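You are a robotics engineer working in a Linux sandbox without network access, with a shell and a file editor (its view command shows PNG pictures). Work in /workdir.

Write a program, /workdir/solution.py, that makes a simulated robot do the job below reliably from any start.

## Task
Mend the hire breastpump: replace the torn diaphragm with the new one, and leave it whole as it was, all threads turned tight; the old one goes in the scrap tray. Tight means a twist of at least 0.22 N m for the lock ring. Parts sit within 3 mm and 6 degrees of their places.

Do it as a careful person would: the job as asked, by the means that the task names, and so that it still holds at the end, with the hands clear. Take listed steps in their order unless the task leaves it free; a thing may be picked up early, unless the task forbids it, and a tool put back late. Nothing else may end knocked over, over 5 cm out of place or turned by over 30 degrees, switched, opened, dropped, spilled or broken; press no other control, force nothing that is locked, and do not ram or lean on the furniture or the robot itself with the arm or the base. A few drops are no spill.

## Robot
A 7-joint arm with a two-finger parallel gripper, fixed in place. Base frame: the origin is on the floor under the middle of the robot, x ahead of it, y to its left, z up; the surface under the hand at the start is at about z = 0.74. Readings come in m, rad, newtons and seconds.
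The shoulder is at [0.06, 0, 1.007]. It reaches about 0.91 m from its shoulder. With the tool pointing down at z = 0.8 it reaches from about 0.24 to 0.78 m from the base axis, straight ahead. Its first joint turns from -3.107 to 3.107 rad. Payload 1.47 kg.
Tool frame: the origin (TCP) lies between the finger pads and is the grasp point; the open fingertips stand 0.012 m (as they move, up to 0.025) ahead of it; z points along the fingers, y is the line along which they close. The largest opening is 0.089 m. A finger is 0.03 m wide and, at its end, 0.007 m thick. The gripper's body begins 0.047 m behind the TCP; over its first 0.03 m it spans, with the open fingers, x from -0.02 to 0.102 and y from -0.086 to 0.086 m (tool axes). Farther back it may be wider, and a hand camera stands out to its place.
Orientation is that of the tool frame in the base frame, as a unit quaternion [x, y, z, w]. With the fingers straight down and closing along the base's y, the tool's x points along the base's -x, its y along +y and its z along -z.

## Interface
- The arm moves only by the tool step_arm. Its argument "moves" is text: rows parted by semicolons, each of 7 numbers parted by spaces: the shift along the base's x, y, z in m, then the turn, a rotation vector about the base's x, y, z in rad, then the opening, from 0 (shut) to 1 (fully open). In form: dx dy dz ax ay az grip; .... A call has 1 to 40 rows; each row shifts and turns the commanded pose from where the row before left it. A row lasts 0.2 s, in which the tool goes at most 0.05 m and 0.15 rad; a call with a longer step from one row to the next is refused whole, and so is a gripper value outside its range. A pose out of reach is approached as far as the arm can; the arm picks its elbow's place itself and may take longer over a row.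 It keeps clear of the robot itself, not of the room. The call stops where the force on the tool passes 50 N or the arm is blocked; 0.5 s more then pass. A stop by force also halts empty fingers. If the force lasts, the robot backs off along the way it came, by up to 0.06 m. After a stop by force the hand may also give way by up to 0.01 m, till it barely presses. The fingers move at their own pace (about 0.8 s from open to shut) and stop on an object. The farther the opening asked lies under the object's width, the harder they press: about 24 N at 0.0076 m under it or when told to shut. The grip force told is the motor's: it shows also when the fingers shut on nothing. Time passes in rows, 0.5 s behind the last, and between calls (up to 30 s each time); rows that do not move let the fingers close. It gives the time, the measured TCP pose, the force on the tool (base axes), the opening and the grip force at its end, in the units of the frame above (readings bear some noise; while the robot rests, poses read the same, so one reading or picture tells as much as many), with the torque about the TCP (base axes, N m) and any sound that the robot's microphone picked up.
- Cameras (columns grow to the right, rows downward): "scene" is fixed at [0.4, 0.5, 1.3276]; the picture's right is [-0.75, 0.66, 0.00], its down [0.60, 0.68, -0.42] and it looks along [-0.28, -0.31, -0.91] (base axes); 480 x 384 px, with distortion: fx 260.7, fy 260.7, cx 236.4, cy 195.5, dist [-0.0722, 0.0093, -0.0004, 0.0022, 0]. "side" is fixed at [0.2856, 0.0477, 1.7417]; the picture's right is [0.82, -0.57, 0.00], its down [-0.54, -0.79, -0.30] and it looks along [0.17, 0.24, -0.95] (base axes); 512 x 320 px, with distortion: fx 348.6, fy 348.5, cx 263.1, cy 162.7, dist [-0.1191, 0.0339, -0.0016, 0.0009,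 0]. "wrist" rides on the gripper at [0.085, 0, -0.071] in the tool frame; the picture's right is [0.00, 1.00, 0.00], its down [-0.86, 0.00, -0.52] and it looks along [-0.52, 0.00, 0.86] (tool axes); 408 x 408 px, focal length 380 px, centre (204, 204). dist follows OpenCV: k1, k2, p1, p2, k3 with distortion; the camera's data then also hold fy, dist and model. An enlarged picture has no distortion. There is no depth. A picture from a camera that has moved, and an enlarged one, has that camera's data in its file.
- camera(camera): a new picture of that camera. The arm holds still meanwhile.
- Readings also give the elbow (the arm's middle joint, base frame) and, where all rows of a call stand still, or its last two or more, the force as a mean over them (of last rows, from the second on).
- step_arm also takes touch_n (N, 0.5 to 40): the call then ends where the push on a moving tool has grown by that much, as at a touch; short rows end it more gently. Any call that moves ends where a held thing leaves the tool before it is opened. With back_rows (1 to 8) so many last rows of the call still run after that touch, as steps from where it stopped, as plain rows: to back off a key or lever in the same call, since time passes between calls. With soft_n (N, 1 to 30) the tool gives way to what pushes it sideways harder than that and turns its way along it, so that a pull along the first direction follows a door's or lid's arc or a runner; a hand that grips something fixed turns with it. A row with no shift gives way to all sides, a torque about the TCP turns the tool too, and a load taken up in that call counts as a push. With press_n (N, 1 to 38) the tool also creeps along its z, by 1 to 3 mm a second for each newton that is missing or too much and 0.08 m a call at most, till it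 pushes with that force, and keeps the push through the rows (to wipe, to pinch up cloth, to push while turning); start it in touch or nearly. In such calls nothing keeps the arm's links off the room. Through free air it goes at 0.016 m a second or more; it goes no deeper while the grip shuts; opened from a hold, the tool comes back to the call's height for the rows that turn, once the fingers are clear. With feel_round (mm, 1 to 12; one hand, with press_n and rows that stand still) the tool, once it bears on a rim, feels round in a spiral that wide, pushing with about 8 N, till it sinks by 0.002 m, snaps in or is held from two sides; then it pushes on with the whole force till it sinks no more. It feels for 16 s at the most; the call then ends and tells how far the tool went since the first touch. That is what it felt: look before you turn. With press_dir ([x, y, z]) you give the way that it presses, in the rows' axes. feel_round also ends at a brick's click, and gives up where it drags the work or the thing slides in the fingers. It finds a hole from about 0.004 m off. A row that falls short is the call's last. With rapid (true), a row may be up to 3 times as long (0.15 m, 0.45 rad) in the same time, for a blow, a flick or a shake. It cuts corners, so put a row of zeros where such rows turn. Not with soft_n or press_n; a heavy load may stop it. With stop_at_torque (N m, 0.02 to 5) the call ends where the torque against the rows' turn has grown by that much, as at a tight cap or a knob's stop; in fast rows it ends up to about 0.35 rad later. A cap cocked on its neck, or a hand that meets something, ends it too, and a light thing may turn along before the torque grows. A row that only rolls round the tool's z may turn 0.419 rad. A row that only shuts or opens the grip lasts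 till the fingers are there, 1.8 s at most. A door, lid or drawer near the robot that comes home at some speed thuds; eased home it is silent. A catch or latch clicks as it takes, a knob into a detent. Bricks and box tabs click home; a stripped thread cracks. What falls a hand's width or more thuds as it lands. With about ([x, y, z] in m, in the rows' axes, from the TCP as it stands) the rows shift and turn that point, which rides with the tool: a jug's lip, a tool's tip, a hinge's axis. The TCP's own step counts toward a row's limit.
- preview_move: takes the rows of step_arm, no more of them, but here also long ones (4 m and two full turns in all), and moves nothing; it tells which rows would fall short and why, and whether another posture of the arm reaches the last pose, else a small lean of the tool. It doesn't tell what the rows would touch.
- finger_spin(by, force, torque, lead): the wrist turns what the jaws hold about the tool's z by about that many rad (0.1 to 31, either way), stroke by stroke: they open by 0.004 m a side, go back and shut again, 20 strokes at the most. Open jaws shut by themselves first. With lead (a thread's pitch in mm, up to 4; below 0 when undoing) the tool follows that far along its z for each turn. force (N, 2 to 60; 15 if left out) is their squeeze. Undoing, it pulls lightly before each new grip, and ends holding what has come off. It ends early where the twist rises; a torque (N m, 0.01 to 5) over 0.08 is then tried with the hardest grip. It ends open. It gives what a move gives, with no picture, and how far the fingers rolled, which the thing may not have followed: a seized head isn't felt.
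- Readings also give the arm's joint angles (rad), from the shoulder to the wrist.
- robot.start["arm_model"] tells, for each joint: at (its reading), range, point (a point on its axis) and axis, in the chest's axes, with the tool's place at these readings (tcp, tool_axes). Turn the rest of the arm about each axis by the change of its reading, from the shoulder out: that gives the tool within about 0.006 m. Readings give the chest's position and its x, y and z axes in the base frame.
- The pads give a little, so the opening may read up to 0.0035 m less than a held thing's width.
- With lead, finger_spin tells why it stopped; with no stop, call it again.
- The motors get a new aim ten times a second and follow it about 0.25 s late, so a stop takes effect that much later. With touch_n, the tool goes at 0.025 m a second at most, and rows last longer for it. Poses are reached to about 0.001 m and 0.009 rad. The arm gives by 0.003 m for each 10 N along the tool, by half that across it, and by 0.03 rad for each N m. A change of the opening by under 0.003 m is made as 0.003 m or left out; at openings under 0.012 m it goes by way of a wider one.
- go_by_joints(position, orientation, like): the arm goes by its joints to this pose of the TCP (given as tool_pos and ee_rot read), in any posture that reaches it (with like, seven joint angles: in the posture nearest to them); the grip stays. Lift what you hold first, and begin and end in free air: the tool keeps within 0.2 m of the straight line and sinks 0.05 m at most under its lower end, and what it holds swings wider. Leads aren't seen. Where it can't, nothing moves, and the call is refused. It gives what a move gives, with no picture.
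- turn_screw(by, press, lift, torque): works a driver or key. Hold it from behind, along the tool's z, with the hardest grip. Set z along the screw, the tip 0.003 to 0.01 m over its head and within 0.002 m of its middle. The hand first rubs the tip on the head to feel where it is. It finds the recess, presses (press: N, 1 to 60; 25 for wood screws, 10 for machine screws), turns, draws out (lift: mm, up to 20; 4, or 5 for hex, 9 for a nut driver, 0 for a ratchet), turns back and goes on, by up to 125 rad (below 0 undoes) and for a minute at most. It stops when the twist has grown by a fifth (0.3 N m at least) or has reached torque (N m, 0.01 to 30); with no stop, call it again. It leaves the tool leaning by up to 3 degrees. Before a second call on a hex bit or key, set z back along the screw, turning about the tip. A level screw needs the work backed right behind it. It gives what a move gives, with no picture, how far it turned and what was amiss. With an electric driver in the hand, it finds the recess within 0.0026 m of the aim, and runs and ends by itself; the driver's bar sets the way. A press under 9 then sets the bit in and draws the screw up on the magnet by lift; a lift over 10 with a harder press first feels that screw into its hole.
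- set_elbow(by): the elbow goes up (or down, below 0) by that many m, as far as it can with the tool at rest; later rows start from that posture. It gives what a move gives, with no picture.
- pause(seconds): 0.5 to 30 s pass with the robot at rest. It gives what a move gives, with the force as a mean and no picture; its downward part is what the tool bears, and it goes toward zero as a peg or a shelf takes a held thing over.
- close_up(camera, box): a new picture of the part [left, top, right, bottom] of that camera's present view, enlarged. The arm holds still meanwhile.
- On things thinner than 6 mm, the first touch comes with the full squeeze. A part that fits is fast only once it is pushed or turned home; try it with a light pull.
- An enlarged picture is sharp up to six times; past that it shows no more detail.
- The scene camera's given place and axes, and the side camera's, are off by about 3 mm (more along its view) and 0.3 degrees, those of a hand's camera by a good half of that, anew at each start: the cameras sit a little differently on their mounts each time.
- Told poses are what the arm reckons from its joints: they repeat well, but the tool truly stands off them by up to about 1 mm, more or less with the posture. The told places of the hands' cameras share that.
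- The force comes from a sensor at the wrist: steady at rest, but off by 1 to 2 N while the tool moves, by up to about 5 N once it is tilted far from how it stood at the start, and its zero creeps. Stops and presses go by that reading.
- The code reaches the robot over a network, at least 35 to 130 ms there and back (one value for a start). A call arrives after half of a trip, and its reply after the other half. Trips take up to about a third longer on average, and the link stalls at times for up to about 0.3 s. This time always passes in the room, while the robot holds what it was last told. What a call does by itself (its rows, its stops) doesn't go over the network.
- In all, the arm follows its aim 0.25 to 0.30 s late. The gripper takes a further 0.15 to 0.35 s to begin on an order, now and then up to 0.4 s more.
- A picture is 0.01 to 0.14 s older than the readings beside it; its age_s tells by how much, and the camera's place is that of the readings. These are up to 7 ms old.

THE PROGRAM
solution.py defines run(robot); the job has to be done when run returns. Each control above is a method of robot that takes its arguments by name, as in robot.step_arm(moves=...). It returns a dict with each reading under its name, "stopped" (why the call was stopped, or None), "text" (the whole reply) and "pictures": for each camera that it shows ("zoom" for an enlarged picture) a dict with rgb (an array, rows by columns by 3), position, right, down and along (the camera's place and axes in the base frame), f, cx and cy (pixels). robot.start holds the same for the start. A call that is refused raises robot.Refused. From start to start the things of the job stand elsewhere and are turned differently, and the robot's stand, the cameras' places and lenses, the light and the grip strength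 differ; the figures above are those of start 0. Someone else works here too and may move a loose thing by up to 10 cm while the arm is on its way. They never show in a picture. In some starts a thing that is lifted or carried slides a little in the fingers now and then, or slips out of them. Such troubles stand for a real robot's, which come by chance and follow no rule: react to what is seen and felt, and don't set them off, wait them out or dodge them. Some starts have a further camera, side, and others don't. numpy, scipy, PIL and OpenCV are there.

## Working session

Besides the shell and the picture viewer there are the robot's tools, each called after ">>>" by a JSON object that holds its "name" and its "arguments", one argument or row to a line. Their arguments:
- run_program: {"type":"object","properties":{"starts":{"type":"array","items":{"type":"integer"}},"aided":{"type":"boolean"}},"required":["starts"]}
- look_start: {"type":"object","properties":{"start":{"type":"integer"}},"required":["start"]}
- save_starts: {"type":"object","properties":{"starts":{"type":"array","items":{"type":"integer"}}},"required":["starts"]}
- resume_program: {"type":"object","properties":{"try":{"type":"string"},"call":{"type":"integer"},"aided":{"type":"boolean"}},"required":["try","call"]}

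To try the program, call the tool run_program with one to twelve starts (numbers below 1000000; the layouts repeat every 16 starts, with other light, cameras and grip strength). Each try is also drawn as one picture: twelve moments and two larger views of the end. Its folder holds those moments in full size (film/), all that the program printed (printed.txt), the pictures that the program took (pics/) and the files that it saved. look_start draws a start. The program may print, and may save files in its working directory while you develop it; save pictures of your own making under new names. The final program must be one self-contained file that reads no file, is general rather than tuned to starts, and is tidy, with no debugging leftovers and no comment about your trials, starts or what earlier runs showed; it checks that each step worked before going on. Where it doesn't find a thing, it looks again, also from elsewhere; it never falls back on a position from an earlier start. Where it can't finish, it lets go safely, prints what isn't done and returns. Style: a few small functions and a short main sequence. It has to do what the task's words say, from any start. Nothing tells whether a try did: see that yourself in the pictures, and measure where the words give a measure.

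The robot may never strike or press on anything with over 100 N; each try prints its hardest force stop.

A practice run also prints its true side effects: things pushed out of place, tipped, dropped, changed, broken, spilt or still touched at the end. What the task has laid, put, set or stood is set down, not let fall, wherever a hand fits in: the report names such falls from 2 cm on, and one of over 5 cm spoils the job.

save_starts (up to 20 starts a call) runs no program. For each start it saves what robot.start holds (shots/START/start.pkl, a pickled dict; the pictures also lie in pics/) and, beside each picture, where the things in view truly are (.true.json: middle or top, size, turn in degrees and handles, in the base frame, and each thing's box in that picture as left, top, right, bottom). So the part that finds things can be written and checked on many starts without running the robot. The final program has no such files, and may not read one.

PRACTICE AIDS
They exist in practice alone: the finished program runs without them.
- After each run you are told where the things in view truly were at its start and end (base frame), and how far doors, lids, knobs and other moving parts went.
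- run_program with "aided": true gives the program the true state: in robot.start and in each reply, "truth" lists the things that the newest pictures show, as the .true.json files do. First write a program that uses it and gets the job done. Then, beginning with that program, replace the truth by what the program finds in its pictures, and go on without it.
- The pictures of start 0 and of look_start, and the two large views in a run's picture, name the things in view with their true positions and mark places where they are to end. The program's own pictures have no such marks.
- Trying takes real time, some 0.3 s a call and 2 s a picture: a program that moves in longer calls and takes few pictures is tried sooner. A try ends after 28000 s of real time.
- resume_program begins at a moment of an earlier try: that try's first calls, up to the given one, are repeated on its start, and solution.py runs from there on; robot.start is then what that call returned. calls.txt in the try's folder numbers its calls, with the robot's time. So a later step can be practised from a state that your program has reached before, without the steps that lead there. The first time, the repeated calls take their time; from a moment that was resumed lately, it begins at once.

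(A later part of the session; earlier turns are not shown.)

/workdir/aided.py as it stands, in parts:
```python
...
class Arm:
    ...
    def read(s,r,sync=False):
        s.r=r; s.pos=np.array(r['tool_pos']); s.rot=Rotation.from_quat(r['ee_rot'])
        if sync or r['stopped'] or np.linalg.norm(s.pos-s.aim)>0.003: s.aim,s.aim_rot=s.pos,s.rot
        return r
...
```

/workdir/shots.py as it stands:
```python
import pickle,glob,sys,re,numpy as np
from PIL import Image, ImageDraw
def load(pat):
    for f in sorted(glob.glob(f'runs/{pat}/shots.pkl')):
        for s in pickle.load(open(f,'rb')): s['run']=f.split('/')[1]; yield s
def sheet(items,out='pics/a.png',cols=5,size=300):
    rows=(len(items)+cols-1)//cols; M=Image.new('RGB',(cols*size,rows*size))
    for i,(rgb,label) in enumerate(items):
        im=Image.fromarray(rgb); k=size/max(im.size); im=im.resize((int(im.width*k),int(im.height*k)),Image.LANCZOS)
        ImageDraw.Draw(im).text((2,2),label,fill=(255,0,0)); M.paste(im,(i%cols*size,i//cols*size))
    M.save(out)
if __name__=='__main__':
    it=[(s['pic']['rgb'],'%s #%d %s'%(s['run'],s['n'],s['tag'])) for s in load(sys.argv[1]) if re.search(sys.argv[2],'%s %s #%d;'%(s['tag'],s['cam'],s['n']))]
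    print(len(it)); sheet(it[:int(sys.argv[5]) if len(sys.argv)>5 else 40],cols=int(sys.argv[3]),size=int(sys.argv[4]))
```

View /workdir/pics/a.png

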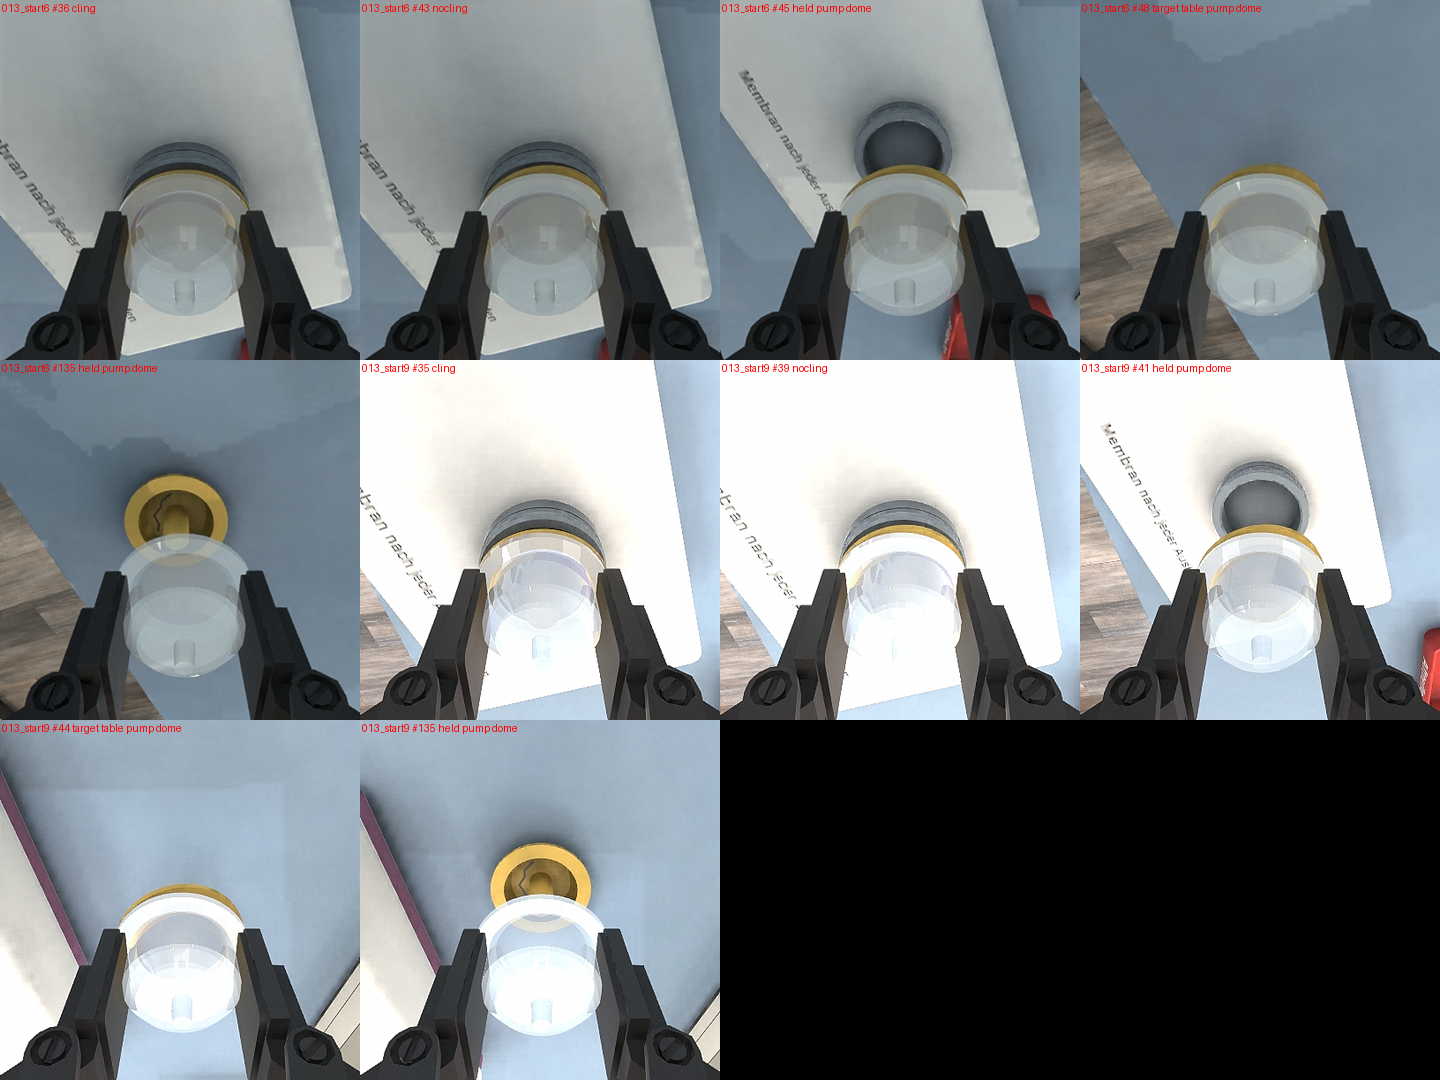

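```bash
cd /workdir; ./lg 013_start4 "## look pump" 6; cat > base.txt <<'E'
import numpy as np
def run(robot):
    g=[0.349]
    def row(s,**k):
        r=robot.step_arm(moves=';'.join(x+' %.3f'%g[0] for x in s.split(';')),**k)
        T={t['name']:t for t in r['truth']}
        print(s[:22],r['tool_pos'],r['contact_force'],r['wrist_torque'][2],r['gripper_width'],*[(T[n]['centre'],T[n]['tilt'],T[n]['yaw']) for n in ('pump dome','torn diaphragm')])
    def n(s,k): return ';'.join([s]*k)
E
cp base.txt solution.py; cat >> solution.py <<'E'
    row('0 0 -0.0015 0 0 0')
    row(n('0 0 0 0 0 0.1',3))
    row('0 0 0.0017 0 0 0')
    row(n('0.002 0 0 0 0 0',2))
    row(n('-0.002 0 0 0 0 0',2))
    row(n('0 0 0.004 0 0 0',2))
    g[0]=0.55; row('0 0 0 0 0 0')
    row(n('0 0 -0.004 0 0 0',1))
    g[0]=0.349; row('0 0 0 0 0 0')
    row(n('0 0 0.004 0 0 0',2))
E
```

```text
## look pump dome
30  t97 [.4829,.463,.9212] F[-.1,-.3,.1] w.0636/0
31  t98 [.4597,.4819,.8865] F[.2,.0,.3] w.0636/0
32  t100 [.4595,.4819,.8566] F[.0,-.3,.0] w.0636/0
33  t101 [.4593,.4819,.8561] F[-.3,-.3,.4] w.0402/22
  torn d [.459,.483,.827] tilt0 yaw-43 rel[ .9  .7 29.1]
```

>>> {"name": "resume_program", "arguments": {
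  "try": "013_start4",
  "call": 33,
  "aided": true
}}

```text
start 4: the program ran to its end; ended at 114 s after 10 calls; force stops 0; side effects: hp dome is still touched; hp old does not stay where it was left; picture: runs/014_start4/film.png
truly, at the start (base frame, m): hire breastpump middle [0.451, 0.474, 0.782], turned -43.0 degrees; new diaphragm middle [0.334, 0.605, 0.754], turned 147.0 degrees; pump dome middle [0.459, 0.482, 0.843], turned -43.0 degrees; lock ring middle [0.459, 0.483, 0.824], turned -43.0 degrees; torn diaphragm middle [0.459, 0.483, 0.827], turned -43.0 degrees; scrap top [0.75, 0.311, 0.744], turned -45.0 degrees; scrap tray middle [0.75, 0.311, 0.754], turned -45.0 degrees
truly, at the end (base frame, m): hire breastpump middle [0.451, 0.474, 0.782], turned -43.0 degrees; new diaphragm middle [0.334, 0.605, 0.754], turned 147.0 degrees; pump dome middle [0.459, 0.482, 0.852], turned -43.0 degrees; lock ring middle [0.25, 0.46, 0.748], turned -26.0 degrees; torn diaphragm middle [0.459, 0.483, 0.836], turned -43.0 degrees; scrap top [0.75, 0.311, 0.744], turned -45.0 degrees; leaflet middle [0.755, 0.605, 0.873], turned -33.0 degrees; scrap tray middle [0.75, 0.311, 0.754], turned -45.0 degrees
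0 0 -0.0015 0 0 0 [0.4591, 0.4819, 0.8562] [-0.4, -0.6, 2.3] -0.02 0.0402 ([0.459, 0.482, 0.843], 0, -43.0) ([0.459, 0.483, 0.827], 0, -43.0)
0 0 0 0 0 0.1;0 0 0 0  [0.4595, 0.482, 0.8558] [-0.2, -1.4, 2.9] -0.36 0.0402 ([0.459, 0.482, 0.843], 0, -43.0) ([0.459, 0.483, 0.827], 0, -43.0)
0 0 0.0017 0 0 0 [0.4594, 0.4819, 0.8558] [0.8, 1.0, -2.3] -0.3 0.0402 ([0.459, 0.482, 0.843], 0, -43.0) ([0.459, 0.483, 0.827], 0, -43.0)
0.002 0 0 0 0 0;0.002  [0.4611, 0.4824, 0.8587] [-5.3, -2.6, 0.9] -0.02 0.0402 ([0.461, 0.482, 0.846], 1, -43.0) ([0.461, 0.483, 0.83], 1, -43.0)
-0.002 0 0 0 0 0;-0.00 [0.4599, 0.4816, 0.8565] [-0.3, 0.1, -0.1] 0.0 0.0402 ([0.459, 0.482, 0.844], 1, -43.0) ([0.46, 0.482, 0.828], 1, -43.0)
0 0 0.004 0 0 0;0 0 0. [0.46, 0.4819, 0.8648] [0.0, -0.3, -0.1] 0.0 0.0402 ([0.46, 0.482, 0.852], 1, -43.0) ([0.46, 0.483, 0.836], 1, -43.0)
0 0 0 0 0 0 [0.4599, 0.482, 0.8648] [0.0, -0.3, 0.1] 0.0 0.0488 ([0.459, 0.482, 0.844], 0, -43.0) ([0.459, 0.483, 0.828], 0, -43.0)
0 0 -0.004 0 0 0 [0.4597, 0.4821, 0.8602] [-0.1, 0.0, -0.2] 0.01 0.0488 ([0.459, 0.482, 0.844], 0, -43.0) ([0.459, 0.483, 0.828], 0, -43.0)
0 0 0 0 0 0 [0.4597, 0.482, 0.86] [0.1, -0.1, 0.3] 0.0 0.0402 ([0.459, 0.482, 0.843], 0, -43.0) ([0.459, 0.483, 0.827], 0, -43.0)
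0 0 0.004 0 0 0;0 0 0. [0.4597, 0.482, 0.8681] [0.2, -0.2, -0.2] 0.0 0.0402 ([0.459, 0.482, 0.851], 0, -43.0) ([0.459, 0.483, 0.835], 0, -43.0)
```

```bash
cd /workdir; cp base.txt solution.py; cat >> solution.py <<'E'
    row('0 0 0.05 0 0 0')
    row('0 0 -0.04 0 0 0')
    row('0 0 0.1 0 0 0',rapid=True)
E
```

```text
(no output)
```

>>> {"name": "resume_program", "arguments": {
  "try": "013_start4",
  "call": 33,
  "aided": true
}}

```text
start 4: the program ran to its end; ended at 105 s after 3 calls; force stops 0; side effects: hp dome is still touched; picture: runs/015_start4/film.png
truly, at the start (base frame, m): hire breastpump middle [0.451, 0.474, 0.782], turned -43.0 degrees; new diaphragm middle [0.334, 0.605, 0.754], turned 147.0 degrees; pump dome middle [0.459, 0.482, 0.843], turned -43.0 degrees; lock ring middle [0.459, 0.483, 0.824], turned -43.0 degrees; torn diaphragm middle [0.459, 0.483, 0.827], turned -43.0 degrees; scrap top [0.75, 0.311, 0.744], turned -45.0 degrees; scrap tray middle [0.75, 0.311, 0.754], turned -45.0 degrees
truly, at the end (base frame, m): hire breastpump middle [0.451, 0.474, 0.782], turned -43.0 degrees; new diaphragm middle [0.334, 0.605, 0.754], turned 147.0 degrees; pump dome middle [0.459, 0.482, 0.951], turned -43.0 degrees; lock ring middle [0.25, 0.46, 0.748], turned -26.0 degrees; torn diaphragm middle [0.46, 0.483, 0.828], turned -26.0 degrees; scrap top [0.75, 0.311, 0.744], turned -45.0 degrees; leaflet middle [0.755, 0.605, 0.873], turned -33.0 degrees; scrap tray middle [0.75, 0.311, 0.754], turned -45.0 degrees
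0 0 0.05 0 0 0 [0.4593, 0.4821, 0.9056] [-0.1, 0.0, -0.1] 0.0 0.0402 ([0.459, 0.482, 0.893], 1, -43.0) ([0.459, 0.483, 0.877], 1, -43.0)
0 0 -0.04 0 0 0 [0.4597, 0.4828, 0.8673] [0.4, -0.3, 0.7] 0.0 0.0402 ([0.459, 0.483, 0.854], 1, -43.0) ([0.46, 0.483, 0.838], 1, -43.0)
0 0 0.1 0 0 0 [0.4594, 0.4818, 0.964] [0.1, 0.0, -0.1] 0.0 0.0402 ([0.459, 0.482, 0.951], 1, -43.0) ([0.46, 0.483, 0.828], 0, -26.0)
```

```bash
cd /workdir; cat > base.txt <<'E'
import numpy as np
def run(robot):
    g=[0.349]; log=[]
    def row(s,**k):
        r=robot.step_arm(moves=';'.join(x+' %.3f'%g[0] for x in s.split(';')),**k)
        T={t['name']:t for t in r['truth']}; a,b=T['pump dome'],T['torn diaphragm']
        log.append('F%s T%.2f dz%.0f yaw%d/%d t%d/%d'%(r['contact_force'],r['wrist_torque'][2],1000*(a['centre'][2]-b['centre'][2]),a['yaw'],b['yaw'],a['tilt'],b['tilt']))
        return a['centre'][2]-b['centre'][2]>0.0225
    def n(s,k): return ';'.join([s]*k)
    def check(name):
        ok=row(n('0 0 0.004 0 0 0',2)); print(name,ok,' | '.join(log)); log.clear()
        if not ok: row(n('0 0 -0.004 0 0 0',2)); log.clear()
        return ok
    def rubtwist():
        row('0 0 0.002 0 0 0;0.002 0 0 0 0 0;0.002 0 0 0 0 0'); row(n('0 0 0 0 0 0.1',3)); row(n('0 0 0 0 0 -0.1',3)); row('-0.004 0 0 0 0 0;0 0 -0.002 0 0 0')
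    def drag():
        for x,y in((4,0),(0,4),(-4,0),(0,-4)):
            row('%f %f 0 0 0 0;0 0 0 0 0 0;'%(x/1000,y/1000)+n('0 0 0.0005 0 0 0',6)); row('%f %f 0 0 0 0;0 0 -0.003 0 0 0'%(-x/1000,-y/1000)); log.pop()
    def tilt():
        row('0 0 0.003 0 0 0;0 0 0 0.06 0 0;0 0 0 0.06 0 0',about=[0,0,-0.03]); row('0 0 0 -0.12 0 0;0 0 -0.003 0 0 0',about=[0,0.0036,-0.03])
    def rattle():
        row('0 0 0.005 0 0 0;0 0.004 0 0 0 0;'+n('0 -0.008 0 0 0 0;0 0.008 0 0 0 0',5)+';0 -0.004 0 0 0 0;0 0 -0.005 0 0 0')
    def presstwist():
        row(n('0 0 -0.002 0 0 0',2)); row(n('0 0 0 0 0 0.1',3)); row(n('0 0 0 0 0 -0.1',3)); row(n('0 0 0.002 0 0 0',2))
    def twist():
        row(n('0 0 -0.001 0 0 0',1)); row(n('0 0 0 0 0 0.1',4)); row(n('0 0 0 0 0 -0.1',4)); row(n('0 0 0.001 0 0 0',1))
E
cp base.txt solution.py; cat >> solution.py <<'E'
    for f in (rubtwist,twist,presstwist,drag,tilt,rattle):
        f()
        if check(f.__name__): break
E
```

```text
(no output)
```

>>> {"name": "resume_program", "arguments": {
  "try": "013_start4",
  "call": 33,
  "aided": true
}}

```text
start 4: the program ran to its end; ended at 137 s after 27 calls; force stops 0; side effects: hp dome is still touched; picture: runs/016_start4/film.png
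truly, at the start (base frame, m): hire breastpump middle [0.451, 0.474, 0.782], turned -43.0 degrees; new diaphragm middle [0.334, 0.605, 0.754], turned 147.0 degrees; pump dome middle [0.459, 0.482, 0.843], turned -43.0 degrees; lock ring middle [0.459, 0.483, 0.824], turned -43.0 degrees; torn diaphragm middle [0.459, 0.483, 0.827], turned -43.0 degrees; scrap top [0.75, 0.311, 0.744], turned -45.0 degrees; scrap tray middle [0.75, 0.311, 0.754], turned -45.0 degrees
truly, at the end (base frame, m): hire breastpump middle [0.451, 0.474, 0.782], turned -43.0 degrees; new diaphragm middle [0.334, 0.605, 0.754], turned 147.0 degrees; pump dome middle [0.459, 0.482, 0.853], turned -44.0 degrees; lock ring middle [0.25, 0.46, 0.748], turned -26.0 degrees; torn diaphragm middle [0.459, 0.482, 0.828], turned -44.0 degrees; scrap top [0.75, 0.311, 0.744], turned -45.0 degrees; leaflet middle [0.755, 0.605, 0.873], turned -33.0 degrees; scrap tray middle [0.75, 0.311, 0.754], turned -45.0 degrees
rubtwist False F[-5.0, -2.7, 0.8] T-0.05 dz16 yaw-43/-43 t0/0 | F[-5.0, -2.9, 0.4] T-0.05 dz16 yaw-26/-26 t1/1 | F[-5.1, -1.2, 0.1] T0.05 dz15 yaw-43/-43 t0/0 | F[0.3, -0.1, -0.3] T0.00 dz16 yaw-43/-43 t0/0 | F[0.0, -0.3, -0.3] T0.00 dz16 yaw-43/-43 t0/0
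twist False F[0.4, 0.0, 0.7] T0.05 dz16 yaw-43/-43 t0/0 | F[-1.6, -0.8, 2.3] T-0.22 dz16 yaw-43/-43 t0/0 | F[1.2, -0.6, 0.4] T0.39 dz16 yaw-43/-43 t0/0 | F[1.0, 0.5, -2.0] T0.41 dz16 yaw-43/-43 t0/0 | F[-0.1, 0.1, 0.2] T0.00 dz16 yaw-44/-44 t0/0
presstwist False F[-0.9, -1.4, 4.7] T-0.01 dz16 yaw-44/-44 t0/0 | F[-0.2, 0.6, 3.9] T-0.08 dz16 yaw-27/-27 t0/0 | F[0.4, -1.2, 4.6] T0.05 dz16 yaw-44/-44 t0/0 | F[-0.2, -0.2, 0.1] T0.01 dz16 yaw-44/-44 t0/0 | F[0.1, -0.3, -0.3] T0.00 dz16 yaw-44/-44 t0/0
drag True F[-3.1, 0.2, -2.8] T0.02 dz16 yaw-43/-43 t0/1 | F[-1.0, -4.5, -0.8] T0.01 dz16 yaw-44/-44 t0/2 | F[0.0, 0.0, 0.0] T0.00 dz19 yaw-44/-44 t0/0 | F[-0.1, 0.0, -0.1] T0.00 dz20 yaw-44/-44 t0/0 | F[-0.2, 0.3, 0.1] T0.00 dz25 yaw-44/-44 t0/0
```

```bash
cd /workdir
cat > an.py <<'E'
import re,glob,sys,numpy as np
for f in sorted(glob.glob('runs/%s/log.txt'%sys.argv[1])):
    L=open(f).read().split('\n'); tag='';j='';js=[];pos={};rel={};ev=[];cur=''
    for l in L:
        if l.startswith('##'):
            tag=l[3:]
            if tag in('overview','held lock ring','look pump dome','look new diaphragm'): js.append(j)
        elif l[0]!=' ':
            cur=l; m=re.search(r' j\[([^]]*)\]',l)
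            if m: j=m.group(1).split()[1]
            if 'left the tool' in l: ev.append('DROP#%s after %s'%(l.split()[0],tag))
            m=re.search(r' w([\d.]+)/(\d+)',l)
            if m: hold=int(m.group(2))>8
            if not hold: rel={}
        else:
            m=re.match(r'\s+([a-z ]+) (\[.*?\]) tilt(\d+) yaw(-?\d+)( rel\[(.*)\])?',l); n=m.group(1); p=np.array(eval(m.group(2)))
            if m.group(6) and hold:
                r=np.array(m.group(6).split(),float)
                if n in rel and np.linalg.norm(r-rel[n])>2 and 'spin' not in cur and 'cling' not in tag: ev.append('slide#%s %s %s t%s'%(cur.split()[0],n,np.round(r-rel[n],1),m.group(3)))
                rel[n]=r
            elif not hold and n in pos and np.linalg.norm(p-pos[n])>.02 and 'spin' not in cur: ev.append('moved#%s %s %s t%s (%s)'%(cur.split()[0],n,np.round(p-pos[n],3),m.group(3),tag))
            pos[n]=p
    print(f.split('/')[1],'j3',*js[:5],'|','; '.join(ev[:int(sys.argv[2]) if len(sys.argv)>2 else 4]))
E
python3 an.py '01[23]*' 3
```

```text
012_start0 j3 -0.1 0.4 0.4 0.4 0.7 | 
012_start12 j3 0. 0.7 0.5 0.5 0.6 | 
012_start5 j3 0.1 0.3 0.2 -0.1 -0.7 | 
013_start1 j3 -0. 0.5 0.6 0.4 0.3 | 
013_start10 j3 -0.1 0.4 0.4 0.6 0.4 | slide#138 lock ring [ 0.5  0.  -5. ] t0
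013_start11 j3 -0.1 0.6 0.6 0.5 0.5 | slide#53 torn diaphragm [-1.   5.9 -7.5] t0; DROP#68 after look torn diaphragm; moved#81 pump dome [-0.008  0.003 -0.046] t0 (lost torn diaphragm)
013_start13 j3 0. 0.8 0.7 0.8 1.1 | slide#49 torn diaphragm [ 0.5 -0.4 -4.1] t0; slide#65 pump dome [ 0.8 -0.6  3.1] t4; moved#70 pump dome [ 0.005  0.011 -0.042] t0 (lost torn diaphragm)
013_start14 j3 0. 0.8 0.7 0.7 0.5 | moved#55 pump dome [0.063 0.006 0.   ] t0 (down table pump dome)
013_start2 j3 -0. 0.4 0.4 0.7 0.7 | moved#85 new diaphragm [-0.038  0.048  0.   ] t0 (look new diaphragm); slide#122 pump dome [ 0.4  0.1 -3.8] t0
013_start3 j3 -0. -0.9 -0.6 -2. -1.1 | slide#13 lock ring [ 0.9 -0.7 -5.3] t1; slide#38 pump dome [-0.4 -0.3 -3.1] t0; DROP#62 after held torn diaphragm
013_start4 j3 0. 0.7 0.5 0.5 0.4 | DROP#72 after look torn diaphragm; DROP#86 after look torn diaphragm; moved#105 pump dome [ 0.     0.001 -0.026] t0 (lost torn diaphragm)
013_start6 j3 0. 1.3 1. 0.7 1.2 | slide#52 torn diaphragm [ 0.1 -0.1 -3.9] t0; moved#73 pump dome [-0.001 -0.003 -0.044] t0 (lost torn diaphragm); moved#73 torn diaphragm [ 0.     0.    -0.044] t0 (lost torn diaphragm)
013_start7 j3 -0. | 
013_start8 j3 -0.2 0.3 0.3 0.5 0.4 | moved#77 pump dome [-0.001  0.002 -0.043] t0 (lost torn diaphragm); moved#85 pump dome [-0.012 -0.016  0.001] t0 (look torn diaphragm); DROP#99 after held torn diaphragm
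013_start9 j3 0. 0.1 0.1 0.4 0.3 | slide#48 torn diaphragm [-0.3  0.5 -4.4] t0; moved#69 pump dome [ 0.     0.    -0.026] t0 (lost torn diaphragm); moved#69 torn diaphragm [-0.001  0.    -0.026] t0 (lost torn diaphragm)
```

```bash
cd /workdir; python3 shots.py '013_start10' 'look|target|over |placed neck|final' 7 256
```

```text
22
```

View /workdir/pics/a.png

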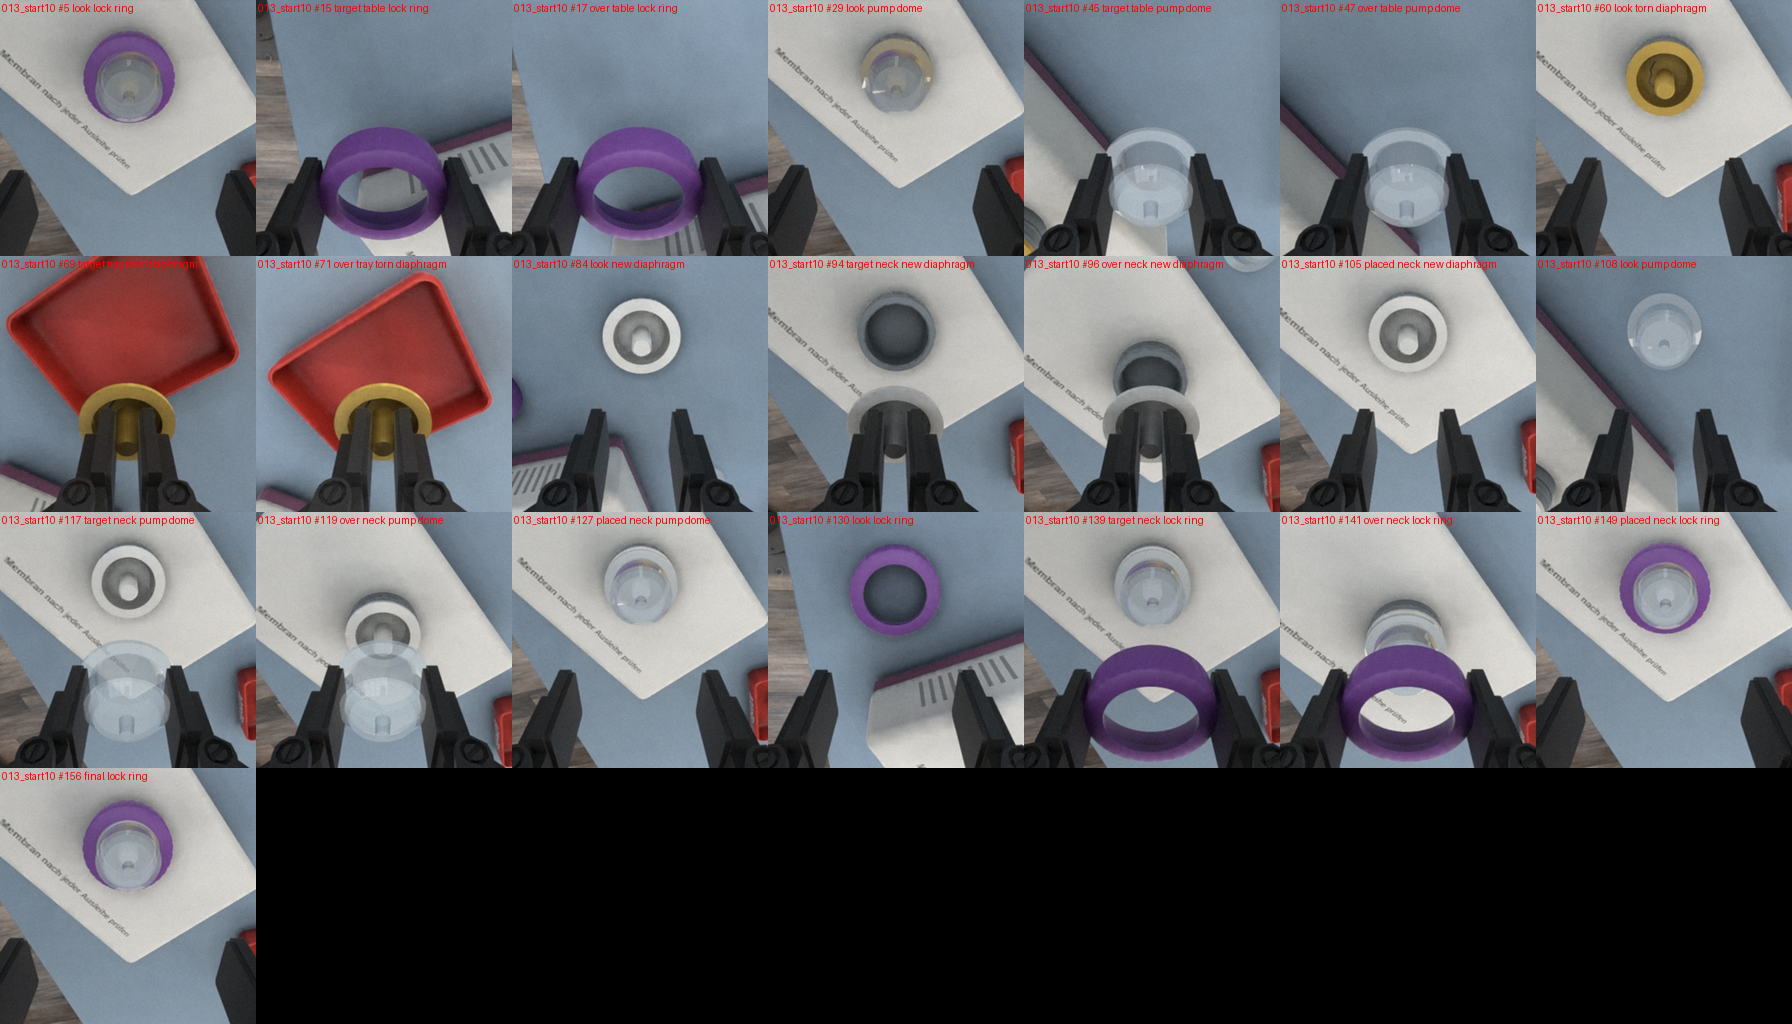

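```bash
cd /workdir; ./lg 013_start10 "^135 " 12; echo; ./lg 013_start3 "^11 " 8; echo;  ./lg 013_start14 "^52 " 7; echo; ./lg 013_start2 "^81 " 9; echo; ./lg 013_start3 "^57 " 9; grep -h "heard" runs/01[23]*/log.txt | sed 's/.*heard/heard/' | sort | uniq -c; grep -h finger_spin runs/013_start{1,6,10}/log.txt | sed 's/ t[0-9].* j\[/ j[/' | cut -c1-260
```

```text
135  t248 [.3094,.261,.8126] F[.1,.0,-.2] w.0596/18
  lock ring [.309,.261,.798] tilt0 yaw-3 rel[ .2 -.3 14.6]
## held lock ring
137  t250 [.3098,.2604,.9165] F[.1,.1,-.2] w.0596/18
  lock ring [.309,.26,.902] tilt0 yaw-4 rel[ .2 -.9 14.5]
138  t252 [.4971,.2048,.9165] F[-.2,.2,.2] w.0584/20
  lock ring [.496,.205,.907] tilt0 yaw-27 rel[ .7 -.9  9.5]
## target neck lock ring
140  t253 [.4837,.2321,.8853] F[.0,.1,.2] w.0584/21
  lock ring [.483,.232,.876] tilt0 yaw-27 rel[ .2 -.7  9.3]
## over neck lock ring
142  t254 [.4829,.2319,.8853] F[.1,-.1,.1] w.0584/21

11  t80 [.357,.0999,.9007] F[-.2,.1,.3] w.0593/28
  lock ring [.357,.1,.886] tilt0 yaw29 rel[-.1  .2 14.7]
## held lock ring
13  t84 [.3229,.2498,.9094] F[-.5,.1,-.1] w.0587/26
  lock ring [.322,.25,.9] tilt1 yaw-52 rel[ .8 -.5  9.4]
14  t85 [.3237,.2495,.8336] F[-.4,.0,.0] w.0587/27
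  lock ring [.323,.25,.824] tilt1 yaw-52 rel[ .9 -.1  9.6]
## target table lock ring

52  t147 [.53,.3994,.8094] F[-.3,-.1,-.1] w.0595/0
53  t149 [.5303,.399,.9094] F[.0,.4,-.6] w.0595/0
54  t150 [.5504,.3759,.9096] F[-.1,.1,-.3] w.0595/0
55  t151 [.5498,.3764,.8354] F[-.3,.2,.2] w.0595/0
  pump dome [.594,.405,.757] tilt0 yaw9
## placed table pump dome
  pump dome [.606,.406,.757] tilt0 yaw9

81  t176 [.2147,.4719,.9103] F[.0,.0,.4] w.0320/0
82  t177 [.2141,.4722,.8347] F[.1,.1,.3] w.0320/0
## look new d
84  t179 [.2143,.4721,.8347] F[.2,-.1,.4] w.0360/0
85  t180 [.1851,.4793,.81] F[-.1,.2,.4] w.0360/0
  new d [.148,.527,.754] tilt0 yaw-75
86  t181 [.1845,.4793,.7805] F[-.1,-.1,.1] w.0360/0
  new d [.143,.533,.754] tilt0 yaw-75
87  t183 [.1848,.4792,.9099] F[-.2,.0,-.1] w.0360/0

57  t130 [.3571,.0995,.8828] F[-.2,.2,.5] w.0365/0
58  t132 [.3578,.0999,.8533] F[.0,.4,.3] w.0365/0
59  t133 [.3578,.0999,.853] F[-.1,.3,.4] w.0123/23
  torn d [.358,.1,.828] tilt0 yaw-80 rel[ .1  .2 25. ]
60  t135 [.357,.0997,.9034] F[-.2,.2,.5] w.0123/22
  torn d [.357,.099,.878] tilt0 yaw-80 rel[-.6 -.2 25.4]
## held torn d
62  t138 [.4539,-.1378,.9061] F[.4,-.1,.1] w.0029/0 STOP:stopped in row 11: the held thing left the tool; the commanded pose is now the measured one ['heard: thud']
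  torn d [.436,-.092,.754] tilt0 yaw-109
      1 heard: thud']
10 finger_spin{'by': -22, 'force': 30, 'torque': 1.0, 'lead': -3} j[ 0.4  0.5 -2.7] STOP:it has come off its thread and is still held ['fingers rolled: -13.788', 'strokes: 5']
155 finger_spin{'by': 25, 'force': 30, 'torque': 0.35, 'lead': 3} j[0.6 0.3 1.1] STOP:the twist at the wrist rose to the torque asked for ['fingers rolled: 12.863', 'strokes: 6']
10 finger_spin{'by': -22, 'force': 30, 'torque': 1.0, 'lead': -3} j[-0.2  1.4 -3. ] ['fingers rolled: -7.348', 'strokes: 8']
11 finger_spin{'by': -22, 'force': 30, 'torque': 1.0, 'lead': -3} j[-0.2  1.3 -2.8] STOP:it has come off its thread and is still held ['fingers rolled: -5.934', 'strokes: 3']
173 finger_spin{'by': 25, 'force': 30, 'torque': 0.35, 'lead': 3} j[0.6 0.3 0.8] STOP:the twist at the wrist rose to the torque asked for ['stops so far: 3, the hardest at 54 N', 'fingers rolled: 12.723', 'strokes: 6']
10 finger_spin{'by': -22, 'force': 30, 'torque': 1.0, 'lead': -3} j[ 0.1  0.4 -2.7] STOP:it has come off its thread and is still held ['fingers rolled: -13.788', 'strokes: 5']
152 finger_spin{'by': 25, 'force': 30, 'torque': 0.35, 'lead': 3} j[0.4 0.1 0.9] STOP:the twist at the wrist rose to the torque asked for ['fingers rolled: 12.881', 'strokes: 6']
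```

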